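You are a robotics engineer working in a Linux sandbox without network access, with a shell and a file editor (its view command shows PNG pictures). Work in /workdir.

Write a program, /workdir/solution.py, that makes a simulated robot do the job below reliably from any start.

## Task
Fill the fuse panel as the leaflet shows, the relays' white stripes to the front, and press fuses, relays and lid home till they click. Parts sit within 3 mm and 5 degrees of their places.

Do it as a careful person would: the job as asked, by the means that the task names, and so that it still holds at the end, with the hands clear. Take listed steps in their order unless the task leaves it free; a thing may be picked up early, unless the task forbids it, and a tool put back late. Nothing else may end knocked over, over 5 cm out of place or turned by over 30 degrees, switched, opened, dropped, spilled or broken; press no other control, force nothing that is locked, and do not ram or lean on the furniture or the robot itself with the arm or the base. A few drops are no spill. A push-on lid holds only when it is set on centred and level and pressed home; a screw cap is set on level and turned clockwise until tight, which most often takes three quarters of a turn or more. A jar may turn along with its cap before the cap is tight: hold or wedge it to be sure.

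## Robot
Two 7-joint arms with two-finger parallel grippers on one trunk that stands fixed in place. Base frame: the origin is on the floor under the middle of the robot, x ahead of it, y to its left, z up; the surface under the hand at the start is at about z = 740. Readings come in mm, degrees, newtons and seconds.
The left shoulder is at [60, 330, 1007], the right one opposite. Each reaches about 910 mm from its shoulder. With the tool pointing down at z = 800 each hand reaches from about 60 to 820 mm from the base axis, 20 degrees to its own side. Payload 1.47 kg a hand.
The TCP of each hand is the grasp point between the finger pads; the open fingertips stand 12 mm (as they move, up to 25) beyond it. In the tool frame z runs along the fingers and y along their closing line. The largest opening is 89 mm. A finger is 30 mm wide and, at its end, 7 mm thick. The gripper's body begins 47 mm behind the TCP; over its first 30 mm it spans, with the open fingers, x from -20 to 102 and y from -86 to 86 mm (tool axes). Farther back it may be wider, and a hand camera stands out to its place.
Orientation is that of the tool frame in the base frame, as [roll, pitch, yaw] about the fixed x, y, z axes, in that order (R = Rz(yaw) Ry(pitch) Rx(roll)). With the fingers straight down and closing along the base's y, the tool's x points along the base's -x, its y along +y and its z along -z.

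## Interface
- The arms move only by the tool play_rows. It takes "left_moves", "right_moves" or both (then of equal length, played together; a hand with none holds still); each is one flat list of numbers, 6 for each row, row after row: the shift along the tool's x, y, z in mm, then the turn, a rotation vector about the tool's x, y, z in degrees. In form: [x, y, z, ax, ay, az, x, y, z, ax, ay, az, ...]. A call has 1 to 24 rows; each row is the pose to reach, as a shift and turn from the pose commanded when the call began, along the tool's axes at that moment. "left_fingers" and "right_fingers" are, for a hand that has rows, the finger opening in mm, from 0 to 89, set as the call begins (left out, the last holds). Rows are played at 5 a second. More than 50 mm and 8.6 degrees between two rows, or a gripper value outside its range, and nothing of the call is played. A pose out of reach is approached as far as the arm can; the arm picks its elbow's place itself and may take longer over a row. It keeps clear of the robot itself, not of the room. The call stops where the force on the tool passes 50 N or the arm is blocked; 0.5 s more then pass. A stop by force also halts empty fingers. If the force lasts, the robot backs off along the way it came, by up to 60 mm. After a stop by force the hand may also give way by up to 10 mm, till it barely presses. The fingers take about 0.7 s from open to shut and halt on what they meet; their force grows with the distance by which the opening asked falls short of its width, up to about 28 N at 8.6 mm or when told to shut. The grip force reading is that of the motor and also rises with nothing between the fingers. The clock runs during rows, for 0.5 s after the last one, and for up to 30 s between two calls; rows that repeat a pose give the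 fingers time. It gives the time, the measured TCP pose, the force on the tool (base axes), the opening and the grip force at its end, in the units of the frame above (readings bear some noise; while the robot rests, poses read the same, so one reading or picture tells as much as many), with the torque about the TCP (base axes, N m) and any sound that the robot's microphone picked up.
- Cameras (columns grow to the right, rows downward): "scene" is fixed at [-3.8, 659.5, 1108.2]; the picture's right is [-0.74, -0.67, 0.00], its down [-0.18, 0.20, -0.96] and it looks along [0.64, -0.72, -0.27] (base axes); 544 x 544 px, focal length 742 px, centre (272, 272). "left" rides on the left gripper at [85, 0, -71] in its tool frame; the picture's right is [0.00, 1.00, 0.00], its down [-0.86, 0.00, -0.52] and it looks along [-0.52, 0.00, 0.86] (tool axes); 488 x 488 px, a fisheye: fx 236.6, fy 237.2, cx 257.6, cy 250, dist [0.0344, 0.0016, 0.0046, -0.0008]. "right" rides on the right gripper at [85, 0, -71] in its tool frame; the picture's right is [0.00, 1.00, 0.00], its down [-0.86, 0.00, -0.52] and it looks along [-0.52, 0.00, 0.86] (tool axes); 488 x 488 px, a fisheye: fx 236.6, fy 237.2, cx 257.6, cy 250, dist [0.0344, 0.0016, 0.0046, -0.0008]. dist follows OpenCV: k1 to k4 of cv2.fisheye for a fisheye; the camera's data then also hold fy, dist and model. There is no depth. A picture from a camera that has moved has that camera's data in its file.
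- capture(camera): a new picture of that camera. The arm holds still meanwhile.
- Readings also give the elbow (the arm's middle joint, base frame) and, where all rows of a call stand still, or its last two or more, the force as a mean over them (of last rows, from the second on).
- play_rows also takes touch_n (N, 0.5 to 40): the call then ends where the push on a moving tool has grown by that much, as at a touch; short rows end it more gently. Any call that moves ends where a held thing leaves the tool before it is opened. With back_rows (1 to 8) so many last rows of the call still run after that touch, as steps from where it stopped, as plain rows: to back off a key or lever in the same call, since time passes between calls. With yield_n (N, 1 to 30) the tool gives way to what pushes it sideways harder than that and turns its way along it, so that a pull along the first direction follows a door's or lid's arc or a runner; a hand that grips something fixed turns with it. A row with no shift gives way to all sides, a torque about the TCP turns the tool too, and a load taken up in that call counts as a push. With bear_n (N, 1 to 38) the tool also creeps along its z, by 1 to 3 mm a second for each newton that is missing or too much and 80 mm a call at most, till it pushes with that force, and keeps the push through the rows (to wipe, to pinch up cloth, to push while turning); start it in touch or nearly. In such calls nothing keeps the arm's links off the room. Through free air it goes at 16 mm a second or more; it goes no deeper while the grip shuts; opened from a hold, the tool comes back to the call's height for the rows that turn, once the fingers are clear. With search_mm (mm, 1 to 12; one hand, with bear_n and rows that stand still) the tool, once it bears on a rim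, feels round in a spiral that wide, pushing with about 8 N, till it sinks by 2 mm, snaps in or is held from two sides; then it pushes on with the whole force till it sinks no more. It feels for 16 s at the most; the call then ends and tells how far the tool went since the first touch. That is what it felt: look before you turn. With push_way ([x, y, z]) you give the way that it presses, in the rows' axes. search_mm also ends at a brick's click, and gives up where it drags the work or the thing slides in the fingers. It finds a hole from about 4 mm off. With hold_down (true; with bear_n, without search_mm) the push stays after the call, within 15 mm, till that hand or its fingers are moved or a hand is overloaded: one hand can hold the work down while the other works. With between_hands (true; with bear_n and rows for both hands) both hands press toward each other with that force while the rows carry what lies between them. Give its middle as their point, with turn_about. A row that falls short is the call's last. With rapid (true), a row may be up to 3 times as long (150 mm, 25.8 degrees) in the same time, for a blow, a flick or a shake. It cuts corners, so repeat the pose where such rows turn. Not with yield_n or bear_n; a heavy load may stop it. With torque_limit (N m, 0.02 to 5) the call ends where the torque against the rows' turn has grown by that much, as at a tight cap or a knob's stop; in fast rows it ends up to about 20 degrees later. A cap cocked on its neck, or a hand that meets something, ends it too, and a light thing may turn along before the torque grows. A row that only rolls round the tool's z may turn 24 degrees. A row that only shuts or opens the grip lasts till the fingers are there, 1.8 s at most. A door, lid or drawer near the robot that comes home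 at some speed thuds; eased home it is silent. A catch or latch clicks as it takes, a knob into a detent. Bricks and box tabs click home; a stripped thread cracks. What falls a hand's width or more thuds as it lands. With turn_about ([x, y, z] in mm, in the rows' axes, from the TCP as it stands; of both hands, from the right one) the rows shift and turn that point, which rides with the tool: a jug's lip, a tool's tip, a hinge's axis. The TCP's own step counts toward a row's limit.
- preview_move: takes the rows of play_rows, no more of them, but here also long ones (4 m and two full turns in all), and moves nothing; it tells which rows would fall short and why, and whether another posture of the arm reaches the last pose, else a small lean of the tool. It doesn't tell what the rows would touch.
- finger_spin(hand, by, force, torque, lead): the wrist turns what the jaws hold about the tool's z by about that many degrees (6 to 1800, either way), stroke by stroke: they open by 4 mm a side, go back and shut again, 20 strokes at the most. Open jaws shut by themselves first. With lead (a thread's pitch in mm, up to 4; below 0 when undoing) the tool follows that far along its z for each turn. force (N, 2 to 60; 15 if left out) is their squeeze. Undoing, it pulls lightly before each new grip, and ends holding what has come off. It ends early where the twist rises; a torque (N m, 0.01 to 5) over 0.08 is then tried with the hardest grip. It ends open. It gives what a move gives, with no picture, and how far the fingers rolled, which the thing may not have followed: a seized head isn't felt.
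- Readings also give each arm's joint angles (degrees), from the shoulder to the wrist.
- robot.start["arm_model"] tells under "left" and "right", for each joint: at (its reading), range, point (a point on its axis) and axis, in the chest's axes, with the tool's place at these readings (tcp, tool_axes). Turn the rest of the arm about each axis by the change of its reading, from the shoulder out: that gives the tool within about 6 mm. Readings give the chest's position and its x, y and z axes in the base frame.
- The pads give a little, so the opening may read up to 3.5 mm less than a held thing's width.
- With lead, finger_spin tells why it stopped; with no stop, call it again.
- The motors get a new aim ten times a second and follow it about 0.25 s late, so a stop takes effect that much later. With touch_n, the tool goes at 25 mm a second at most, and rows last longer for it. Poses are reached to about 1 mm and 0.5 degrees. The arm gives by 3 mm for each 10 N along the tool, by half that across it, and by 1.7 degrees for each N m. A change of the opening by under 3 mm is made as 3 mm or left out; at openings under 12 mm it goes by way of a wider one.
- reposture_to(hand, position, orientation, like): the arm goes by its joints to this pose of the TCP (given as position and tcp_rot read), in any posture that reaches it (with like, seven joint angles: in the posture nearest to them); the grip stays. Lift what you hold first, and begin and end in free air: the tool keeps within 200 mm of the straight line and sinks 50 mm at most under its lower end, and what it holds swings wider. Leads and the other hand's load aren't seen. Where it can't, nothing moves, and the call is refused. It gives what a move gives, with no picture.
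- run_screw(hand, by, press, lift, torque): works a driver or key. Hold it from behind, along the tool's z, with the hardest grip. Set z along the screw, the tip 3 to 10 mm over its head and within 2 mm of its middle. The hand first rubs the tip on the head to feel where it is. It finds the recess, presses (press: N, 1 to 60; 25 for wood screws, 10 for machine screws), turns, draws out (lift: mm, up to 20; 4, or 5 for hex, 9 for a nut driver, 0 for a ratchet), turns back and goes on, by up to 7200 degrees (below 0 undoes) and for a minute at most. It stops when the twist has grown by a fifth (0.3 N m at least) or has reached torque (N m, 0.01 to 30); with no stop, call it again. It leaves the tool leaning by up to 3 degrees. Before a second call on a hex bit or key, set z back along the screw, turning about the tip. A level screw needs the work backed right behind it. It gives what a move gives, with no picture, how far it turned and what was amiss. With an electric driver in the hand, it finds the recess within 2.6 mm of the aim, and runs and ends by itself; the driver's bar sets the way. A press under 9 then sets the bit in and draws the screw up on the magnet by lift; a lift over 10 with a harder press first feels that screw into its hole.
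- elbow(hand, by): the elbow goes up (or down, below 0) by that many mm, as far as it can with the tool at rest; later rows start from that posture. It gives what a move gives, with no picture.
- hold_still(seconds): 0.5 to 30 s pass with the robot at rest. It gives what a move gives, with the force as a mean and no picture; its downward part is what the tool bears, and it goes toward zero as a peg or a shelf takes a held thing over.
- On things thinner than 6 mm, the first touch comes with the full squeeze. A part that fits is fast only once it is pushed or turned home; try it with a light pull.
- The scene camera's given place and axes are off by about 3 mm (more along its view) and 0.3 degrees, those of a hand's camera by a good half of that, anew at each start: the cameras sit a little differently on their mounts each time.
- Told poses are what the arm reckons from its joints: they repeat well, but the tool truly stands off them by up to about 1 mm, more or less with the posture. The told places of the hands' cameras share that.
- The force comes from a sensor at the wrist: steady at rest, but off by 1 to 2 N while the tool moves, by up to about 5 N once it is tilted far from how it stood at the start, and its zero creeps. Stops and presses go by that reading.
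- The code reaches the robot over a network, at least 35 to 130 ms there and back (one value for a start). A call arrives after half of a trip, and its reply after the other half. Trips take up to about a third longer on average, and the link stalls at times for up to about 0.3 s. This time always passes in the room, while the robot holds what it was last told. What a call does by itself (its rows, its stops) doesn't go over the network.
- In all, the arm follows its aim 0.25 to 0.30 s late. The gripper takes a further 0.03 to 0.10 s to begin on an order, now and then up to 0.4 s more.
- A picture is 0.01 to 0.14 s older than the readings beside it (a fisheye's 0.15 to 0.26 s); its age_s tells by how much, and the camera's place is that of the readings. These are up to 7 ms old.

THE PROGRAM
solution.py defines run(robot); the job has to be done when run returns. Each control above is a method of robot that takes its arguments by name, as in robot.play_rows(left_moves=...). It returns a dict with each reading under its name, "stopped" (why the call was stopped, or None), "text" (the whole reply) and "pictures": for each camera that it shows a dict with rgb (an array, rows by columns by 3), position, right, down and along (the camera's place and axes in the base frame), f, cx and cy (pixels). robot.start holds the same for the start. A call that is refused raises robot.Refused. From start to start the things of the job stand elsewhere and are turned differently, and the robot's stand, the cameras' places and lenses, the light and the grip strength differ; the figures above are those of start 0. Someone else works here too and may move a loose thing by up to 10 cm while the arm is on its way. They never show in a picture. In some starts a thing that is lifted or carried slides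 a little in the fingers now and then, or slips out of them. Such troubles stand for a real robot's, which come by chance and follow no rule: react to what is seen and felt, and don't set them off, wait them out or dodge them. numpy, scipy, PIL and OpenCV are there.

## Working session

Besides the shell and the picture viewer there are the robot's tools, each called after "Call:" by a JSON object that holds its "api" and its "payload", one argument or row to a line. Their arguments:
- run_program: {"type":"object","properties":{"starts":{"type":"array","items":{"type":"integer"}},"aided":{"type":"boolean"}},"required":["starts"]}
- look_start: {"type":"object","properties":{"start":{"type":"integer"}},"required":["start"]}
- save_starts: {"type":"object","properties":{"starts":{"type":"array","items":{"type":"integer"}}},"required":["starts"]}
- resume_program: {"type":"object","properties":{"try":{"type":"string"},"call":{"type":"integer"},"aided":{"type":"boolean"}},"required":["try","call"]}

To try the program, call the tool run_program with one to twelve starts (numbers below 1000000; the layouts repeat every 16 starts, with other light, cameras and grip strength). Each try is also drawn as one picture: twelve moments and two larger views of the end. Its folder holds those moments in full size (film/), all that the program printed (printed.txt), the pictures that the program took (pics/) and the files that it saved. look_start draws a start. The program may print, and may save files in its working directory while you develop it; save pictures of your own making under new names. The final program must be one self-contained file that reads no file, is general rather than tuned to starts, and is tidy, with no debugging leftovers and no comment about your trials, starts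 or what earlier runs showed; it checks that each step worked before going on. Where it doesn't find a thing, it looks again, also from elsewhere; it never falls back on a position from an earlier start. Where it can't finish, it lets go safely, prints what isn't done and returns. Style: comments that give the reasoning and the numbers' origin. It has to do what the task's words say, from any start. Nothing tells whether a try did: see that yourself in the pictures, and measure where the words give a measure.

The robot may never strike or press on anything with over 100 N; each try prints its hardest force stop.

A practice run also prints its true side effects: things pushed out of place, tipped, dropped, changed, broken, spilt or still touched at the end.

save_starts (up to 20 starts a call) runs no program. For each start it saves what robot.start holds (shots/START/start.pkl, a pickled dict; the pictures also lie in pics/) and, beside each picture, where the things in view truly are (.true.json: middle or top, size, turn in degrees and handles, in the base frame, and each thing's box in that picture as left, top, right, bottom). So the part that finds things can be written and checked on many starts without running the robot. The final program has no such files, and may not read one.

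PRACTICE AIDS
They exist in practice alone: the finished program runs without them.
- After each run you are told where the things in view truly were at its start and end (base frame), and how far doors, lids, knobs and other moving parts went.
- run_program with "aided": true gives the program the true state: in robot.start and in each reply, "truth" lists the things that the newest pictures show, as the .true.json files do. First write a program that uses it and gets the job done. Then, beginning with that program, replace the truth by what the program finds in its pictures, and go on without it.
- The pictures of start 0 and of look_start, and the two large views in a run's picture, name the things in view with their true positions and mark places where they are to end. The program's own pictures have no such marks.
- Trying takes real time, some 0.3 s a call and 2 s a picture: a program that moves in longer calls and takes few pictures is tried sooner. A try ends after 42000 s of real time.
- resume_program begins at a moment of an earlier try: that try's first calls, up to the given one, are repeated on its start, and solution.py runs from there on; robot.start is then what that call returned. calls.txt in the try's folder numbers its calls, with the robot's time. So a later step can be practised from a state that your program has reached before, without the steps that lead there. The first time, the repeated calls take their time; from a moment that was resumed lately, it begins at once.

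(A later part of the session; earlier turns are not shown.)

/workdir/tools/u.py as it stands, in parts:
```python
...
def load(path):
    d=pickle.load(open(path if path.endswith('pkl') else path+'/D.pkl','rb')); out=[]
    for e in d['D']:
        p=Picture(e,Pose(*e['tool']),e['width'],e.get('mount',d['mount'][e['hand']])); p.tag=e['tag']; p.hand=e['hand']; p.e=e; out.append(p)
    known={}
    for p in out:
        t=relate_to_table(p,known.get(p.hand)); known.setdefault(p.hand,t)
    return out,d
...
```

```bash
cd /workdir && cat dev/main.py dev/guard.py dev/e12.py tools/u.py tools/v_pick.py tools/v_ex.py tools/v_measure.py
```

```text
# ---- dev tracing
import sys, os, traceback
_LOG=[]; _G={}
def _say(*a):
    r=_G.get('r'); print('[%d %.0fs]'%(r.n,r.last['time_s']) if r else '',*a)
def _truth(kind,colour,near):
    r=_G['r']
    T=[t for t in (_G.get('T') or []) if (t['name'].startswith(colour+' '+kind) if kind!='lid' else 'lid' in t['name'])]
    return min(T,key=lambda t:np.linalg.norm(np.array(t['centre'])-near)) if T else None
def _cmp(part,pose=None):
    pose=pose or part.pose; sh=part.shape
    c=pose.at(UP*((sh.height-sh.pins)/2 if part.kind!='lid' else 32)); t=_truth(part.kind,part.colour,c)
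    return 'at %s yaw %.0f tilt %.0f'%(fm(c),pose.yaw,np.degrees(np.arccos(np.clip(pose.R[2,2],-1,1))))+(' | err %s yaw %s tilt %s'%(fm(c-t['centre']),t['yaw'],t['tilt']) if t else '')
def _wrap(owner,name,after=None,before=None):
    f=owner[name] if isinstance(owner,dict) else getattr(owner,name)
    def g(*a,**k):
        if before: before(*a,**k)
        o=f(*a,**k)
        if after: after(o,*a,**k)
        return o
    if isinstance(owner,dict): owner[name]=g
    else: setattr(owner,name,g)
def _pic(p,h):
    r=_G['r']; _G['T']=r.truth; _G['k']=_G.get('k',-1)+1
    tag='>'.join([f.name for f in traceback.extract_stack() if f.name in ('survey','prepare','inspect','pick','measure','seat','look_round','raise_fuse','verify','press_home')][-2:])
    e=dump(p,tag,hand=h.name,width=h.width,q=h.joints,truth=r.truth,mount=h.mount.copy(),table=h.table,call=r.n,step=_G.get('step'),load=h.load and (h.load.pose.p,h.load.pose.R),panel=h.panel and (h.panel.p,h.panel.R))
    e['rgb']=cv2.imencode('.png',e['rgb'])[1].tobytes()
    with open('P.pkl','ab') as f: pickle.dump(e,f)
def _search(o,shape,pictures,colour,guess,*a,**k):
    _G.setdefault('sc',[]).append(round(float(o[1]),2))
    with open('S.pkl','ab') as f: pickle.dump((_G['k'],'search',(guess.p,guess.R),(o[0].p,o[0].R),float(o[1])),f)
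def _refine(o,shape,pictures,pose,prior,*a,**k):
    with open('S.pkl','ab') as f: pickle.dump((_G['k'],'refine',(prior.p,prior.R),(o.p,o.R),0),f)
def _sc(): s=_G.get('sc',[]); _G['sc']=[]; return s
def _install(job,*step): _G['step']=step; _say('=====',*step)
def _measure0(job,h): _G['was']=h.load.pose
def _measure(o,job,h):
    w,n=_G['was'],h.load.pose; tip=-UP*h.load.shape.pins
    _say('measure #%d'%_G['k'],_sc(),'tip moved',fm(n.at(tip)-w.at(tip)),'turn',fm(turn_vector(n.R@w.R.T)),_cmp(h.load,h.pose*n))
def _press0(job,h,goal,*a): _G['trace']=[]; _G['goal']=goal; _G['f0']=None
def _play(o,h,poses,*a,**k):
    if 'trace' in _G:
        if _G['f0'] is None: _G['f0']=h.force
        _G['trace'].append((h.pose.p-_G['goal'].p,h.force-_G['f0']))
    x=extra(h)
    if x and 'as much as was asked' not in x and not ('snap' in x and 'trace' in _G): _say('   !',h.name,x,'q',fm(h.joints,0))
def _press(o,job,h,goal,*a):
    T=_G.pop('trace'); i=[k for k,t in enumerate(T) if t[1][2]>1.8]; i=i[0] if i else len(T)-1
    _say('press','CLICK' if h.clicked else 'no','xy',fm(T[i][0][:2]),'|',' '.join('%.1f/%.0f'%(p[2],F[2]) for p,F in T[max(0,i-1):]),'side %.1f'%max(np.hypot(*F[:2]) for p,F in T))
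_wrap(Hand,'picture',_pic); _wrap(Hand,'play',_play); _wrap(globals(),'search',_search); _wrap(globals(),'refine',_refine)
_wrap(Hand,'calibrate',lambda o,h,*a:_say('calib',h.name,fm(h.mount,2),fm(h.panel.p),'%.2f'%h.panel.yaw))
_wrap(globals(),'examine',lambda o,ps,k,c,spot,pn:_say('examine #%d'%_G['k'],fm(spot[:2],0),_sc(),o and _cmp(o)))
_wrap(Job,'push_home',None,lambda *a:_say('push_home'))
_wrap(Job,'survey',None,lambda job,n:_say('survey',n))
_wrap(Job,'install',None,_install); _wrap(Job,'measure',_measure,_measure0); _wrap(Job,'press',_press,_press0)
_wrap(Job,'pick',lambda o,job,h,part,g:_say('picked #%d'%_G['k'],h.name,'lean %.0f'%lean_of(h.pose.R),'head %.0f'%h.pose.yaw,_sc(),'w',h.width,_cmp(part),'q',fm(h.joints,0)))
_wrap(Job,'put_down',lambda o,job,h,spot,axes:_say('put down',fm(spot[:2],0),'lean %.0f'%lean_of(axes),'head %.0f'%heading(axes[:,0]),'q',fm(h.joints,0)))
def _fp(o,p,pose):
    if _G.get('step'): _say('  panel #%d'%_G['k'],o and (fm(o.at([*_G['step'][2:],0])-pose.at([*_G['step'][2:],0])),round(o.yaw-pose.yaw,2)))
_wrap(globals(),'fit_panel',_fp)
_run=run
def run(robot):
    _G['r']=Guard(robot,5000,4500); t0=time.time()
    try: _run(_G['r'])
    finally: _say('end real %.0f'%(time.time()-t0),'pictures',_G.get('k'))
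SKIP=[]
_inst=Job.install
def _install2(job,*step):
    if step[:2] in SKIP or step[0] in SKIP: return
    _inst(job,*step)
Job.install=_install2

# ---- development harness
import pickle, time
np.set_printoptions(precision=2,suppress=True,linewidth=200)
class Guard:
    def __init__(s,robot,calls=2500,seconds=2400):
        s._r=robot; s.start=robot.start; s.Refused=robot.Refused; s.n=0; s.calls=calls; s.end=time.time()+seconds; s.truth=robot.start.get('truth'); s.last=robot.start
    def __getattr__(s,k):
        f=getattr(s._r,k)
        def g(**kw):
            s.n+=1
            if s.n>s.calls or time.time()>s.end: raise SystemExit('budget spent')
            o=f(**kw)
            if 'truth' in o: s.truth=o['truth']
            if 'time_s' in o: s.last=o
            return o
        return g
def dump(pic,tag,**kw):
    return dict(tag=tag,rgb=pic.rgb.astype(np.uint8),f=pic.focal[0],fy=pic.focal[1],cx=pic.centre[0],cy=pic.centre[1],dist=pic.dist,position=pic.told.p,right=pic.told.R[:,0],down=pic.told.R[:,1],along=pic.told.R[:,2],tool=(pic.tool.p,pic.tool.R),**kw)
def fm(v,d=1): return ' '.join(('%%.%df'%d)%x for x in np.ravel(v))
def extra(h): return '; '.join(l for l in h.text.split('\n') if not l.startswith(('stops so far','left_','right_','chest','time_s','left joints','right joints')))[:200]
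class Rec:
    def __init__(s,robot,*hands): s.D=[]; s.r=robot; s.h=hands
    def shot(s,h,tag):
        p=h.picture(); s.D.append(dump(p,tag,hand=h.name,width=h.width,q=h.joints,truth=s.r.truth))
        pickle.dump(dict(D=s.D,mount={h.name:h.mount for h in s.h}),open('D.pkl','wb')); return p
    def tr(s,name):
        return [(t['centre'],t['yaw'],t.get('tilt')) for t in s.r.truth if t['name']==name]
LOG=[]
def run(robot):
    r=Guard(robot,1200,1100); job=Job(r); job.prepare()
    key=[t for t in r.start['truth'] if t['name']=='panel lid' or 'holder' in t['name']]
    mode=MODES[int(round(r.start['left_position'][0]))] if int(round(r.start['left_position'][0])) in MODES else 'yield'
    print('mode',mode,r.start['left_position'])
    def tr(name,near):
        T=[t for t in r.truth if t['name'].startswith(name)]
        t=min(T,key=lambda t:np.linalg.norm(t['centre']-near)) if T else dict(centre=[0,0,0],tilt=-1)
        return t['centre'],t['tilt']
    def push(h,goal,above,limit,name,ff=True):
        h.move(goal.moved(UP*above),step=10); h.clicked=False
        rest,yielded,touch,cmd=h.force,np.zeros(2),None,h.pose.p.copy(); T=[]
        for _ in range(40):
            F=h.force-rest; height=h.pose.p[2]-goal.p[2]
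            T.append((h.pose.p-goal.p,F,yielded.copy(),tr(name,goal.p),h.joints,turn_vector(h.pose.R@goal.R.T)))
            if F[2]>1.8 and touch is None: touch=len(T)-1
            if F[2]>limit or height<-2.5 or h.clicked or (h.stopped and len(T)>1): break
            if touch is None: side=np.clip(.6*(goal.p-h.pose.p)[:2],-.6,.6)*(height>above-6)
            else:
                side=.27*F[:2]
                if ff: side=side+(yielded+side)*2/max(F[2],5)
                yielded+=side
            h.play([h.pose.moved([*side,-1.7])])
        if not h.stopped: h.play([h.pose.moved([*-.8*yielded,.75*(h.force-rest)[2]])]*2)
        i=touch or len(T)-1
        print(' xy',fm(T[i][0][:2]),'CLICK' if h.clicked else '','|',' '.join('%.1f/%.0f'%(t[0][2],t[1][2]) for t in T[i-1:]),'| side',fm([np.hypot(*t[1][:2]) for t in T[i:]],0),'| y',fm(yielded),'tilt',T[-1][3][1],file=OUT)
        LOG.append((goal.p,T)); pickle.dump(LOG,open('L.pkl','wb'))
        return T
    OUT=open('trace.txt','w',1)
    steps=[s for s in LEAFLET if s[0]=='blade' and s[1] in ('red','blue','yellow')]
    for n,(kind,colour,x,y) in enumerate(steps):
        try:
            job.lead,job.tried=None,[]
            part=job.find(kind,colour); h,part,grasp=job.cheapest(job.direct_grasps(part,x,y)); job.pick(h,part,grasp)
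            h.travel(job.porch(h,(x,y))); job.measure(h); load=h.load
            home=job.home(kind,x,y,h.panel); h.travel((home*load.pose.inverse()).moved(UP*20))
            seen=fit_panel(h.picture(),h.panel); home=Pose(job.home(kind,x,y,seen).p,home.R)
            print('==',colour,x,y,h.name,'lean %.0f'%lean_of(h.pose.R),file=OUT); name=colour+' blade'
            if mode=='scan' and n<2:
                for off in ([(0,d) for d in (0,.6,1.2,1.8,2.6,3.6,-.6,-1.2,-1.8,-2.6,-3.6)] if n==0 else [(d,0) for d in (0,.6,1.2,1.8,2.6,-.6,-1.2,-1.8,-2.6)]):
                    goal=home*Pose([*off,0])*load.pose.inverse(); print(off,end='',file=OUT)
                    push(h,goal,11.5,13,name)
                    h.play([h.pose.moved(UP*z) for z in (3,6,9,12,14,14)]); 
            goal=home*load.pose.inverse()
            if mode=='yield':
                h.move(goal.moved(UP*10.5),step=10); h.play([h.pose.moved(.6*(goal.p-h.pose.p)*[1,1,0]-UP*1.5)]); rest=h.force; h.clicked=False
                for f in (7,13,19,26,32):
                    t0=r.last['time_s']
                    h.play([h.pose]*12,bear_n=f,yield_n=1 if n%2==0 else 2,push_way=list(map(float,h.pose.R.T@-UP)))
                    print(' bear',f,fm(h.pose.p-goal.p),'F',fm(h.force-rest),'rot',fm(turn_vector(h.pose.R@goal.R.T)),tr(name,goal.p),'%.1fs'%(r.last['time_s']-t0),extra(h),file=OUT)
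                    if h.clicked: break
            else: push(h,goal,11.5,34,name)
            job.seated.append(Part(kind,colour,home)); job.let_go(h); h.picture(); print(' end',tr(name,goal.p),file=OUT)
        except Trouble as t:
            print(t,file=OUT); job.recover()
import sys,glob,pickle; sys.path.insert(0,'/workdir/tools')
from sheet import sheet
for _f in sorted(glob.glob('/workdir/src/*.py')): exec(compile(open(_f).read(),_f,'exec'))
np.set_printoptions(precision=2,suppress=True,linewidth=200)
def up(i,k): return cv2.resize(i,None,fx=k,fy=k,interpolation=cv2.INTER_CUBIC)
def gam(i,g=0.6): return (255*(np.clip(i,0,255)/255.)**g).astype(np.uint8)
def u8(i): return np.ascontiguousarray(np.clip(i,0,255).astype(np.uint8))
def load(path):
    d=pickle.load(open(path if path.endswith('pkl') else path+'/D.pkl','rb')); out=[]
    for e in d['D']:
        p=Picture(e,Pose(*e['tool']),e['width'],e.get('mount',d['mount'][e['hand']])); p.tag=e['tag']; p.hand=e['hand']; p.e=e; out.append(p)
    known={}
    for p in out:
        t=relate_to_table(p,known.get(p.hand)); known.setdefault(p.hand,t)
    return out,d
RUNS=sorted(glob.glob('/workdir/runs/015_*'))+['/workdir/runs/014_start9']
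def overlay(p,shape,poses,k=5,r=32,cols=((255,255,0),(0,255,255),(255,0,255))):
    c=p.project(poses[0].at(shape.middle)); c=np.clip(c.round().astype(int),r,488-r)
    im=np.ascontiguousarray(gam(up(p.rgb[c[1]-r:c[1]+r,c[0]-r:c[0]+r],k),.75))
    for pose,col in zip(poses,cols):
        eye=pose.inverse().at(p.pose.p)
        for a,b in shape.ends:
            if not shape.shows((a+b)/2,eye): continue
            X=a+np.linspace(0,1,7)[:,None]*(b-a); u=(p.project(pose.at(X))-(c-r)+.5)*k-.5
            for q in u: cv2.circle(im,tuple(int(v*16) for v in q),12,col,-1,cv2.LINE_AA,4)
    return im
def label(im,t):
    im=np.ascontiguousarray(im); cv2.putText(im,t,(3,12),0,.42,(0,0,0),3); cv2.putText(im,t,(3,12),0,.42,(255,255,255),1); return im
def _all(path):
    out=[]
    with open(path,'rb') as f:
        while True:
            try: out.append(pickle.load(f))
            except EOFError: return out
class Run:
    def __init__(s,n):
        s.dir=glob.glob('/workdir/runs/%s*'%n)[0]; s.E=_all(s.dir+'/P.pkl'); s.S=_all(s.dir+'/S.pkl')
    def __getitem__(s,k):
        e=dict(s.E[k]); e['rgb']=cv2.imdecode(np.frombuffer(e['rgb'],np.uint8),1)
        p=Picture(e,Pose(*e['tool']),e['width'],e['mount']); relate_to_table(p,e['table']); p.e=e; p.k=k; p.tag=e['tag']; return p
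    def fits(s,k): return [(w,Pose(*a),Pose(*b),sc) for kk,w,a,b,sc in s.S if kk==k]
    def ks(s,tag): return [k for k,e in enumerate(s.E) if e['tag'].endswith(tag)]
COL=dict(red=(255,0,0),blue=(0,80,255),green=(0,255,0),yellow=(255,255,0),orange=(255,128,0),grey=(110,110,110),white=(145,145,145))
def paint(p):
    o=np.zeros_like(p.rgb)
    for c,v in COL.items(): o+=np.nan_to_num(likeness(p,c))[...,None]*v
    o[p.clear<.5]=p.rgb[p.clear<.5]*[1,.5,1]+[30,0,30]
    return u8(o)
exec(open('/workdir/tools/u.py').read())
ims=[]; cols=sys.argv[1].split(',')
for n in sys.argv[2:]:
    R=Run(n); seen=set()
    for k in R.ks('pick'):
        st=R.E[k]['step']
        if st[1] not in cols or st[0]!='blade' or st in seen: continue
        seen.add(st); p=R[k]; F=R.fits(k); poses=[F[-1][2],F[0][1]]
        a=label(overlay(p,SHAPES[st[0]],poses,k=4,r=41),'%s #%d %.2f'%(n,k,F[0][3])); p.rgb=paint(p).astype(np.float32)
        ims.append(np.vstack([a,overlay(p,SHAPES[st[0]],poses,k=4,r=41)]))
ims=ims[:10]
rows=[np.hstack(ims[i:i+5]+[np.zeros_like(ims[0])]*(5-len(ims[i:i+5]))) for i in range(0,len(ims),5)]
cv2.imwrite('/workdir/view/m.png',np.vstack(rows)[...,::-1])
exec(open('/workdir/tools/u.py').read())
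R=Run(sys.argv[1]); rows=[]
for k in map(int,sys.argv[2:]):
    ps=[R[j] for j in range(k-2,k+1)]; kind,colour=ps[-1].e['step'][:2]
    pose=[f for f in R.fits(k) if f[0]=='refine'][-1][2]
    part=Part(kind,colour,pose)
    turns=[spin(a)@pose.R for a in (0,90,180,270)]
    print(k,part.middle,'stripe',np.array([stripe_contrast(part.placed(part.middle,a),ps) for a in turns]),'pins',np.array([pins_shown(part.placed(part.middle,a@LYING),ps) for a in turns]),pins_shown(part.placed(part.middle,pose.R@UPTURNED),ps))
    row=[label(overlay(p,part.shape,[pose],k=3,r=45),'#%d'%p.k) for p in ps]
    for p in ps:
        q=p.rgb; p.rgb=paint(p).astype(np.float32); row.append(overlay(p,part.shape,[pose],k=3,r=45)); p.rgb=q
    rows.append(np.hstack(row))
cv2.imwrite('/workdir/view/m.png',np.vstack(rows)[...,::-1])
exec(open('/workdir/tools/u.py').read())
# re-run Job.measure offline on the saved pictures
class H: pass
SC=[]; _s=search
def search(*a,**k):
    o=_s(*a,**k); SC.append(round(float(o[1]),2)); return o
ims=[]; kinds=sys.argv[1].split(',')
for n in sys.argv[2:]:
    R=Run(n)
    for k in R.ks('measure'):
        if R.E[k]['step'][0] not in kinds: continue
        p=R[k]; kind,colour=p.e['step'][:2]
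        h=H(); h.pose=p.tool; h.load=Part(kind,colour,Pose(*p.e['load'])); h.picture=lambda:p
        was=h.pose*h.load.pose; SC.clear(); Job.measure(None,h); now=h.pose*h.load.pose; sh=h.load.shape
        c=now.at(UP*((sh.height-sh.pins)/2 if kind!='lid' else 32)); c0=was.at(UP*((sh.height-sh.pins)/2 if kind!='lid' else 32))
        T=[t for t in p.e['truth'] or [] if (t['name'].startswith(colour+' '+kind) if kind!='lid' else 'lid' in t['name'])]
        t=min(T,key=lambda t:np.linalg.norm(t['centre']-c)) if T else dict(centre=c*np.nan,tilt=None)
        print(n,k,colour,kind,SC,'prior err',(c0-t['centre']).round(1),'err',(c-t['centre']).round(1),'tip',(now.at(-UP*sh.pins)-was.at(-UP*sh.pins)).round(1),'pitch %.1f'%turn_vector(now.R@was.R.T)[1],t['tilt'])
        kk,r=dict(relay=(3,55),maxi=(4,41),blade=(6,27),lid=(1,165))[kind]
        ims.append(cv2.resize(label(overlay(p,sh,[now,was],k=kk,r=r),'%s #%d %s'%(n,k,colour)),(330,330)))
ims=ims[:15]
rows=[np.hstack(ims[i:i+5]+[np.zeros_like(ims[0])]*(5-len(ims[i:i+5]))) for i in range(0,len(ims),5)]
cv2.imwrite('/workdir/view/m.png',np.vstack(rows)[...,::-1])
```

```bash
cd /workdir && ls runs | tail -20 && ls shots | head -30 && python3 -c "
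import json,glob
f=sorted(glob.glob('shots/0/*scene*.true.json')+glob.glob('shots/0/pics/*scene*.true.json'))
print(f)
for t in json.load(open(f[0])): print({k:t[k] for k in t if k not in ('box',)})
"; python3 tools/v_pick.py orange,white,yellow 030_start0 030_start1 030_start2 030_start12
```

```text
020_start0
021_start0
022_start0
023_start0
024_start0
025_start0
026_start0
027_start0
028_start0
029_start0
029_start9
030_start0
030_start1
030_start12
030_start2
031_start0
031_start1
031_start2
031_start5
031_start6
0
1
10
11
12
13
14
15
2
3
4
5
6
7
8
9
['shots/0/pics/000_scene.true.json']Traceback (most recent call last):
  File "<string>", line 5, in <module>
    for t in json.load(open(f[0])): print({k:t[k] for k in t if k not in ('box',)})
                                             ~^^^
TypeError: string indices must be integers, not 'str'
```

View /workdir/view/m.png

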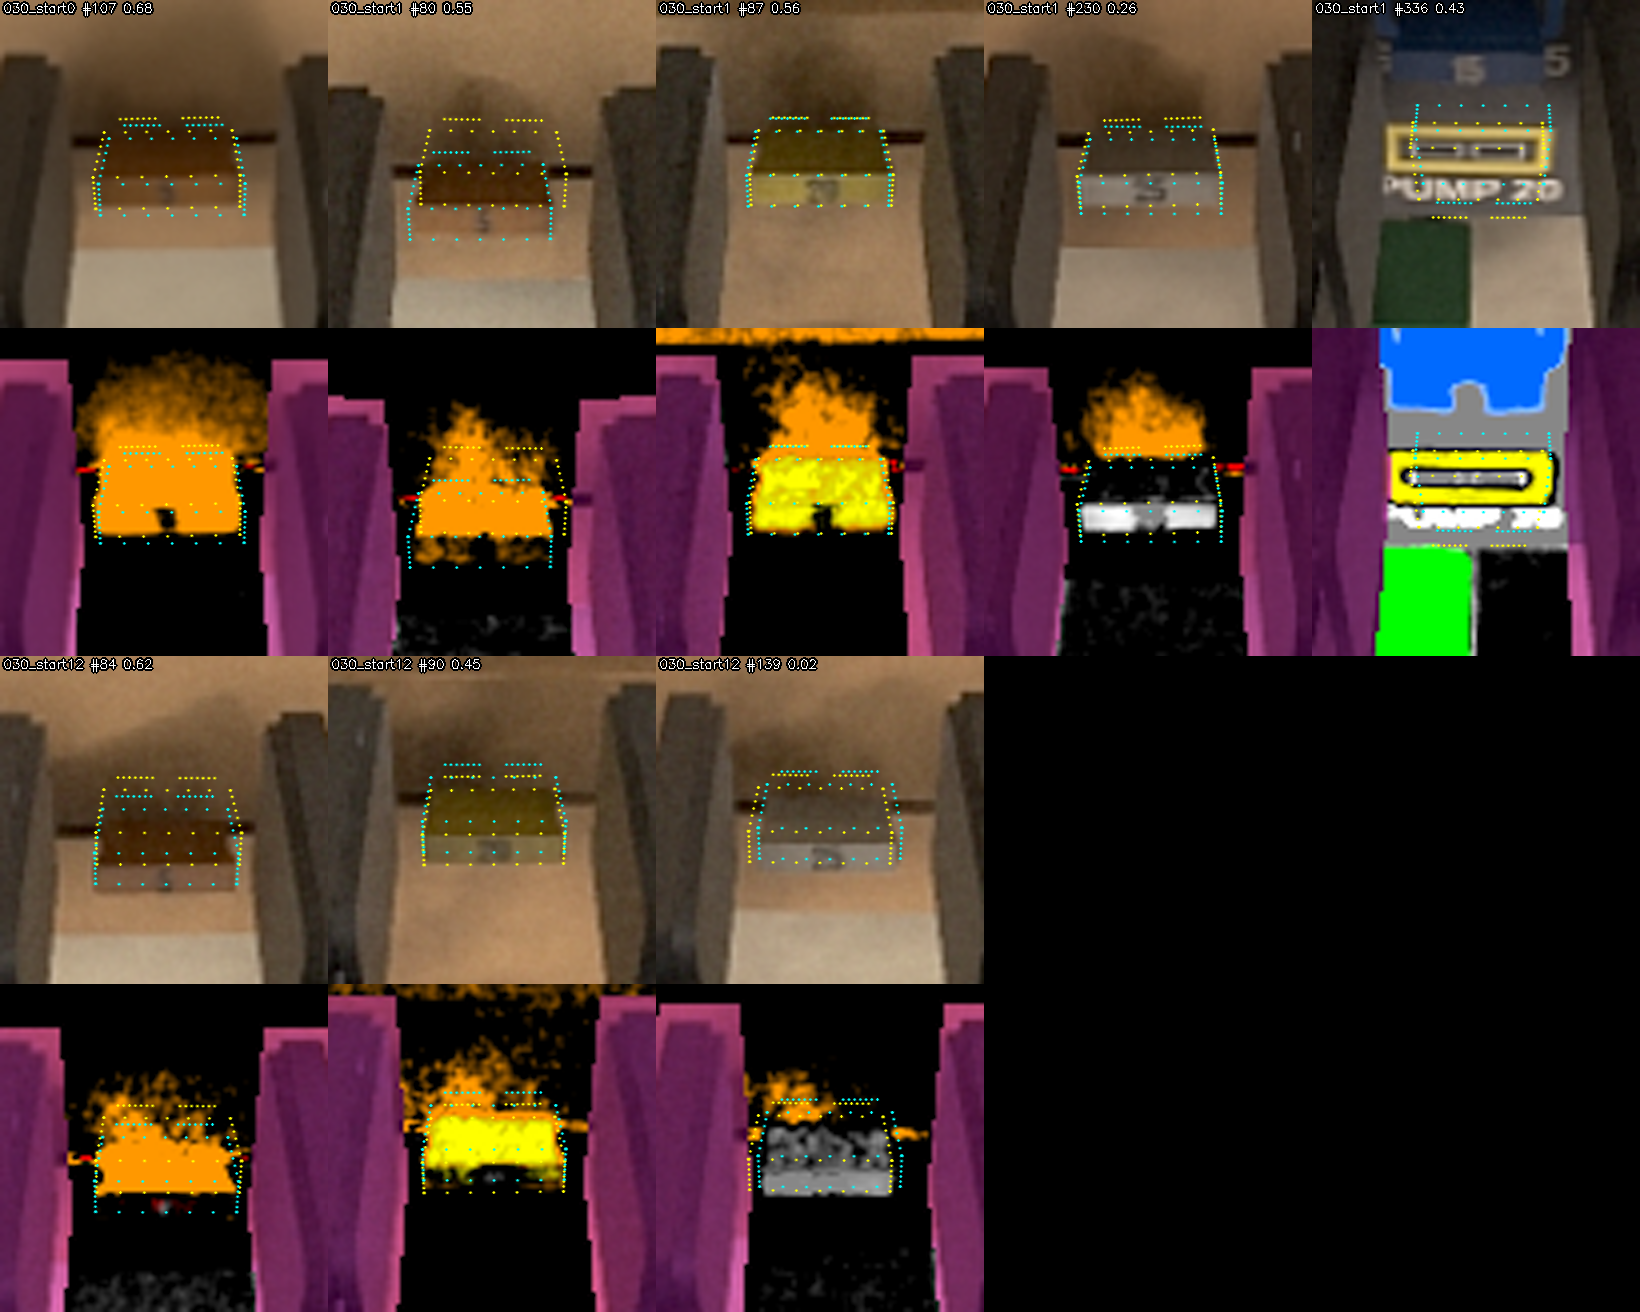

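```bash
cd /workdir && python3 -c "
import json,glob,collections
d=json.load(open('shots/0/pics/000_scene.true.json')); print(d.keys())
k=[k for k in d if isinstance(d[k],list)][0]
for t in d[k]: print({k:t[k] for k in t if k not in ('box',)})
for s in range(16):
    T={}
    for f in glob.glob('shots/%d/pics/*.true.json'%s):
        for t in json.load(open(f))[k]: T[(t['name'],tuple(t.get('centre',[])))]=t
    print(s,sorted(collections.Counter(n for n,_ in T).items()))
" | cut -c1-700 | head -40
```

```text
dict_keys(['time_s', 'things'])
{'name': 'grey relay', 'centre': [468.0, -312.0, 759.0], 'size': [28.0, 28.0, 38.0], 'yaw': -98.0, 'tilt': 0, 'foot_top_z': [740.0, 778.0]}
{'name': 'black relay', 'centre': [576.0, -398.0, 754.0], 'size': [28.0, 28.0, 38.0], 'yaw': 116.0, 'tilt': 90, 'foot_top_z': [740.0, 768.0]}
{'name': 'green relay', 'centre': [446.0, -157.0, 759.0], 'size': [28.0, 28.0, 38.0], 'yaw': -120.0, 'tilt': 0, 'foot_top_z': [740.0, 778.0]}
{'name': 'green maxi fuse', 'centre': [696.0, 168.0, 764.0], 'size': [29.0, 9.0, 34.0], 'yaw': -122.0, 'tilt': 0, 'foot_top_z': [747.0, 782.0]}
{'name': 'blue maxi fuse', 'centre': [728.0, 219.0, 764.0], 'size': [29.0, 9.0, 34.0], 'yaw': -122.0, 'tilt': 0, 'foot_top_z': [747.0, 782.0]}
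{'name': 'red blade fuse', 'centre': [567.0, 234.0, 757.0], 'size': [19.0, 5.0, 19.0], 'yaw': -82.0, 'tilt': 0, 'foot_top_z': [747.0, 766.0]}
{'name': 'orange blade fuse', 'centre': [529.0, 182.0, 757.0], 'size': [19.0, 5.0, 19.0], 'yaw': -82.0, 'tilt': 0, 'foot_top_z': [747.0, 766.0]}
{'name': 'yellow blade fuse', 'centre': [579.0, 143.0, 757.0], 'size': [19.0, 5.0, 19.0], 'yaw': -82.0, 'tilt': 0, 'foot_top_z': [747.0, 766.0]}
{'name': 'blue blade fuse', 'centre': [517.0, 273.0, 757.0], 'size': [19.0, 5.0, 19.0], 'yaw': -82.0, 'tilt': 0, 'foot_top_z': [747.0, 766.0]}
{'name': 'blue blade fuse', 'centre': [573.0, 188.0, 757.0], 'size': [19.0, 5.0, 19.0], 'yaw': -82.0, 'tilt': 0, 'foot_top_z': [747.0, 766.0]}
{'name': 'white blade fuse', 'centre': [536.0, 137.0, 757.0], 'size': [19.0, 5.0, 19.0], 'yaw': -82.0, 'tilt': 0, 'foot_top_z': [747.0, 766.0]}
{'name': 'red blade fuse', 'centre': [523.0, 228.0, 757.0], 'size': [19.0, 5.0, 19.0], 'yaw': -82.0, 'tilt': 0, 'foot_top_z': [747.0, 766.0]}
{'name': 'yellow blade fuse', 'centre': [560.0, 279.0, 757.0], 'size': [19.0, 5.0, 19.0], 'yaw': -82.0, 'tilt': 0, 'foot_top_z': [747.0, 766.0]}
{'name': 'panel lid', 'centre': [714.0, -313.0, 772.0], 'size': [217.0, 119.0, 64.0], 'yaw': -92.0, 'tilt': 0, 'foot_top_z': [740.0, 804.0]}
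{'name': 'long fuse holder', 'centre': [548.0, 208.0, 747.0], 'size': [190.0, 84.0, 14.0], 'yaw': -82.0, 'tilt': 0, 'foot_top_z': [740.0, 754.0]}
{'name': 'short fuse holder', 'centre': [712.0, 194.0, 750.0], 'size': [130.0, 40.0, 20.0], 'yaw': -122.0, 'tilt': 0, 'foot_top_z': [740.0, 760.0]}
0 [('black relay', 1), ('blue blade fuse', 2), ('blue maxi fuse', 1), ('green maxi fuse', 1), ('green relay', 1), ('grey relay', 1), ('long fuse holder', 1), ('orange blade fuse', 1), ('panel lid', 1), ('red blade fuse', 2), ('short fuse holder', 1), ('white blade fuse', 1), ('yellow blade fuse', 2)]
1 [('black relay', 1), ('blue blade fuse', 2), ('blue maxi fuse', 1), ('green maxi fuse', 1), ('green relay', 1), ('grey relay', 1), ('long fuse holder', 1), ('orange blade fuse', 1), ('panel lid', 1), ('red blade fuse', 2), ('white blade fuse', 1), ('yellow blade fuse', 2)]
2 [('black relay', 1), ('blue blade fuse', 2), ('blue maxi fuse', 1), ('green maxi fuse', 1), ('green relay', 1), ('grey relay', 1), ('long fuse holder', 1), ('orange blade fuse', 1), ('panel lid', 1), ('red blade fuse', 2), ('short fuse holder', 1), ('white blade fuse', 1), ('yellow blade fuse', 2)]
3 [('black relay', 1), ('blue blade fuse', 2), ('blue maxi fuse', 1), ('green maxi fuse', 1), ('green relay', 1), ('grey relay', 1), ('long fuse holder', 1), ('orange blade fuse', 1), ('panel lid', 1), ('red blade fuse', 2), ('white blade fuse', 1), ('yellow blade fuse', 2)]
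4 [('black relay', 1), ('blue blade fuse', 2), ('blue maxi fuse', 1), ('green maxi fuse', 1), ('green relay', 1), ('grey relay', 1), ('long fuse holder', 1), ('orange blade fuse', 1), ('panel lid', 1), ('red blade fuse', 2), ('white blade fuse', 1), ('yellow blade fuse', 2)]
5 [('black relay', 1), ('blue blade fuse', 2), ('blue maxi fuse', 1), ('green maxi fuse', 1), ('green relay', 1), ('grey relay', 1), ('long fuse holder', 1), ('orange blade fuse', 1), ('panel lid', 1), ('red blade fuse', 2), ('white blade fuse', 1), ('yellow blade fuse', 2)]
6 [('black relay', 1), ('blue blade fuse', 2), ('blue maxi fuse', 1), ('green maxi fuse', 1), ('green relay', 1), ('grey relay', 1), ('long fuse holder', 1), ('orange blade fuse', 1), ('panel lid', 1), ('red blade fuse', 2), ('white blade fuse', 1), ('yellow blade fuse', 2)]
7 [('black relay', 1), ('blue blade fuse', 2), ('blue maxi fuse', 1), ('green maxi fuse', 1), ('green relay', 1), ('grey relay', 1), ('long fuse holder', 1), ('orange blade fuse', 1), ('panel lid', 1), ('red blade fuse', 2), ('short fuse holder', 1), ('white blade fuse', 1), ('yellow blade fuse', 2)]
8 [('black relay', 1), ('blue blade fuse', 2), ('blue maxi fuse', 1), ('green maxi fuse', 1), ('green relay', 1), ('grey relay', 1), ('long fuse holder', 1), ('orange blade fuse', 1), ('panel lid', 1), ('red blade fuse', 2), ('short fuse holder', 1), ('white blade fuse', 1), ('yellow blade fuse', 2)]
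9 [('black relay', 1), ('blue blade fuse', 2), ('blue maxi fuse', 1), ('green maxi fuse', 1), ('green relay', 1), ('grey relay', 1), ('long fuse holder', 1), ('orange blade fuse', 1), ('panel lid', 1), ('red blade fuse', 2), ('short fuse holder', 1), ('white blade fuse', 1), ('yellow blade fuse', 2)]
10 [('black relay', 1), ('blue blade fuse', 2), ('blue maxi fuse', 1), ('green maxi fuse', 1), ('green relay', 1), ('grey relay', 1), ('long fuse holder', 1), ('orange blade fuse', 1), ('panel lid', 1), ('red blade fuse', 2), ('short fuse holder', 1), ('white blade fuse', 1), ('yellow blade fuse', 2)]
11 [('black relay', 1), ('blue blade fuse', 2), ('blue maxi fuse', 1), ('green maxi fuse', 1), ('green relay', 1), ('grey relay', 1), ('long fuse holder', 1), ('orange blade fuse', 1), ('panel lid', 1), ('red blade fuse', 2), ('white blade fuse', 1), ('yellow blade fuse', 2)]
12 [('black relay', 1), ('blue blade fuse', 2), ('blue maxi fuse', 1), ('green maxi fuse', 1), ('green relay', 1), ('grey relay', 1), ('long fuse holder', 1), ('orange blade fuse', 1), ('panel lid', 1), ('red blade fuse', 2), ('short fuse holder', 1), ('white blade fuse', 1), ('yellow blade fuse', 2)]
13 [('black relay', 1), ('blue blade fuse', 2), ('blue maxi fuse', 1), ('green maxi fuse', 1), ('green relay', 1), ('grey relay', 1), ('long fuse holder', 1), ('orange blade fuse', 1), ('panel lid', 1), ('red blade fuse', 2), ('white blade fuse', 1), ('yellow blade fuse', 2)]
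14 [('black relay', 1), ('blue blade fuse', 2), ('blue maxi fuse', 1), ('green maxi fuse', 1), ('green relay', 1), ('grey relay', 1), ('long fuse holder', 1), ('orange blade fuse', 1), ('panel lid', 1), ('red blade fuse', 2), ('white blade fuse', 1), ('yellow blade fuse', 2)]
15 [('black relay', 1), ('blue blade fuse', 2), ('blue maxi fuse', 1), ('green maxi fuse', 1), ('green relay', 1), ('grey relay', 1), ('long fuse holder', 1), ('orange blade fuse', 1), ('panel lid', 1), ('red blade fuse', 2), ('white blade fuse', 1), ('yellow blade fuse', 2)]
```

```bash
cd /workdir && for r in runs/030_start{0,1,2,12} runs/029_* runs/028_*; do echo "== $r $(grep -c picked $r/printed.txt) picks"; grep -n -B2 "slipped" $r/printed.txt | grep -v "^--" | cut -c1-190 | grep -v "slipped" | head -12; done
```

```text
== runs/030_start0 25 picks
159-[1133 1349s] examine #125 509 17 [0.2, 0.2, 0.48, 0.32, 0.22, 0.18, 0.22] at 507.3 16.8 742.4 yaw 88 tilt 90 | err 0.3 -1.2 -0.6 yaw 88.0 tilt 90
160-[1141 1363s] picked #126 left lean 0 head -2 [0.59] w 19.1 at 507.5 17.7 742.3 yaw 88 tilt 90 | err 0.5 -0.3 -0.7 yaw 88.0 tilt 90 q 32 30 2 106 -1 44 33
172-[1216 1492s] examine #137 463 53 [0.27, 0.2, 0.62, 0.36, 0.25, 0.18, 0.23] at 461.6 51.4 741.5 yaw 121 tilt 90 | err 0.6 -1.6 -1.5 yaw 121.0 tilt 90
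173-[1224 1507s] picked #138 left lean -0 head 31 [0.36] w 19.1 at 461.3 52.6 741.4 yaw 121 tilt 90 | err 0.3 -0.4 -1.6 yaw 121.0 tilt 90 q 4 23 29 122 -17 39 76
== runs/030_start1 19 picks
== runs/030_start2 7 picks
== runs/030_start12 14 picks
86-[756 965s] examine #117 551 -164 [0.29, 0.2, 0.66, 0.47, 0.4, 0.21, 0.19] at 548.3 -164.1 741.6 yaw 97 tilt 90 | err 1.3 0.9 -1.4 yaw 98.0 tilt 90
87-[764 980s] picked #118 right lean 0 head 8 [0.59] w 19.2 at 547.3 -164.7 741.5 yaw 98 tilt 90 | err 0.3 0.3 -1.5 yaw 98.0 tilt 90 q 1 27 19 113 -13 42 20
== runs/029_start0 6 picks
12-[100 122s] examine #23 576 -400 [0.49, 0.41, 0.19, 0.19] at 575.6 -398.9 753.7 yaw 25 tilt 90 | err -0.4 -0.9 -0.3 yaw 116.0 tilt 90
13-[110 138s] picked #26 right lean 5 head -65 [0.64] w 28.1 at 575.3 -399.0 753.7 yaw 26 tilt 90 | err -0.7 -1.0 -0.3 yaw 116.0 tilt 90 q -14 22 8 118 -12 38 67
24-[201 258s] examine #41 444 -158 [0.92, 0.92, 0.41, 0.19] at 446.4 -158.4 758.4 yaw -121 tilt 0 | err 0.4 -1.4 -0.6 yaw -120.0 tilt 0
25-[207 270s] picked #42 right lean 10 head -32 [0.89] w 28.1 at 446.0 -157.8 758.6 yaw -120 tilt 0 | err 0.0 -0.8 -0.4 yaw -120.0 tilt 0 q 13 5 13 143 -19 29 74
82-    o=f(*a,**k)
83-  File "solution.py", line 791, in play
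== runs/029_start9 12 picks
19-[183 253s] examine #40 556 -397 [0.04, 0.58, 0.51, 0.2, 0.17] at 553.7 -390.3 748.3 yaw 152 tilt 0 | err 2.7 4.7 -5.7 yaw -118.0 tilt 90
20-[189 267s] picked #41 right lean 10 head -118 [0.64] w 28.4 at 554.2 -388.8 748.3 yaw 153 tilt 0 | err 3.2 6.2 -5.7 yaw -118.0 tilt 90 q 19 24 -24 118 0 45 114
31-[295 428s] examine #63 570 -364 [0.66, 0.69, 0.28, 0.17] at 570.4 -364.1 758.2 yaw 116 tilt 0 | err 0.4 -0.1 -0.8 yaw 116.0 tilt 0
32-[305 444s] picked #66 right lean 5 head -64 [0.76] w 28.0 at 569.3 -363.6 758.0 yaw 117 tilt 0 | err -0.7 0.4 -1.0 yaw 116.0 tilt 0 q -2 19 -0 121 -7 38 68
== runs/028_start0 2 picks
```

```bash
cd /workdir && for r in runs/031_start{1,2,5}; do echo "== $r"; cat $r/trace.txt | cut -c1-220 | tail -8; tail -5 $r/calls.txt | cut -c1-200; ls $r; done
```

```text
== runs/031_start1
 end ([651.0, -65.0, 779.0], 1)
== yellow 19 -38.5 left lean 8
 bear 7 -0.5 -0.2 3.7 F -1.3 1.0 7.3 rot -0.2 -0.0 0.3 ([652.0, -100.0, 785.0], 5) 3.0s hardest press of base, trunk or arm so far: 38 N
 bear 13 -0.7 0.0 3.7 F -0.9 0.9 13.1 rot -0.5 -0.5 0.2 ([652.0, -100.0, 785.0], 5) 3.0s hardest press of base, trunk or arm so far: 38 N
 bear 19 -0.6 0.2 3.2 F -0.6 1.0 19.7 rot -0.7 -0.5 0.2 ([652.0, -100.0, 785.0], 5) 2.9s hardest press of base, trunk or arm so far: 38 N
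 bear 26 2.1 1.0 -0.2 F 1.1 1.6 26.0 rot -1.0 -1.0 0.2 ([654.0, -99.0, 784.0], 16) 3.0s hardest press of base, trunk or arm so far: 38 N
 bear 32 3.3 1.0 -2.2 F 1.4 0.8 31.7 rot -1.2 -1.2 0.3 ([655.0, -99.0, 783.0], 24) 3.0s hardest press of base, trunk or arm so far: 38 N
 end ([654.0, -99.0, 784.0], 20)
178 270.8 s play_rows
179 273.2 s play_rows
180 274.8 s play_rows
181 276.2 s play_rows
182 276.3 s capture
calls.txt
film
film.png
pics
printed.txt
solution.py
trace.txt
== runs/031_start2
the right hand was stopped: stopped in row 14 (right hand): the arm was blocked (forearm on something outside); the commanded pose is now the measured one
the fingers met something on the way down
== red -15 -38.5 right lean 11
 xy 0.5 0.4 CLICK | 7.1/1 6.7/3 6.4/4 5.9/6 5.6/8 5.4/9 5.2/12 5.1/13 4.9/15 4.7/16 4.2/19 3.4/19 3.2/22 3.1/22 2.3/23 0.1/24 -0.2/24 -3.4/23 | side 1 2 1 1 1 1 2 1 2 1 1 1 1 1 0 2 4 | y -10.4 -1.9 tilt 4
 end ([601.0, -165.0, 779.0], 2)
== yellow 19 -38.5 right lean 8
 xy -0.1 0.4 CLICK | 7.2/1 6.6/4 6.1/5 5.9/6 5.6/9 5.5/10 5.2/13 5.1/14 5.0/17 5.0/19 4.8/19 4.5/22 2.9/21 2.8/23 2.0/25 1.3/26 -2.2/22 | side 1 1 0 2 0 2 0 2 1 1 0 2 1 0 1 3 | y -9.8 -2.1 tilt 3
 end ([601.0, -199.0, 779.0], 2)
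527 577.4 s play_rows
528 578.4 s play_rows
529 580.0 s play_rows
530 581.6 s play_rows
531 581.6 s capture
L.pkl
calls.txt
film
film.png
pics
printed.txt
solution.py
trace.txt
== runs/031_start5
the left hand was stopped: stopped in row 12 (left hand): the arm was blocked (forearm on something outside); the commanded pose is now the measured one
the fingers met something on the way down
== red -15 -38.5 left lean 10
 xy 0.1 -0.0  | 8.1/1 7.6/3 7.1/5 6.8/7 6.8/10 6.9/11 6.8/13 6.7/14 6.7/15 6.2/16 6.2/18 6.2/20 4.8/20 4.8/22 3.4/22 3.3/23 1.5/23 0.8/24 0.1/25 -0.9/25 -1.7/26 -2.4/27 -2.8/28 | side 2 1 3 4 3 2 0 1 1 1 1 2 0 1 1 1 1 1 
 end ([651.0, -15.0, 782.0], 1)
== yellow 19 -38.5 left lean 12
 xy -0.2 -0.0  | 6.2/0 6.2/2 5.3/4 5.3/5 5.3/7 5.3/9 5.3/10 5.3/12 5.3/13 5.0/14 5.0/17 4.3/16 4.3/19 4.2/20 4.2/22 2.0/21 2.0/24 0.6/24 -0.4/24 -0.6/25 -1.6/26 -2.0/27 -2.6/28 | side 1 2 1 1 2 1 0 1 1 1 2 1 0 0 3 1 1 2 
 end ([651.0, -49.0, 782.0], 1)
243 298.3 s play_rows
244 300.4 s play_rows
245 302.1 s play_rows
246 303.1 s play_rows
247 303.2 s capture
L.pkl
calls.txt
film
film.png
pics
printed.txt
solution.py
trace.txt
```

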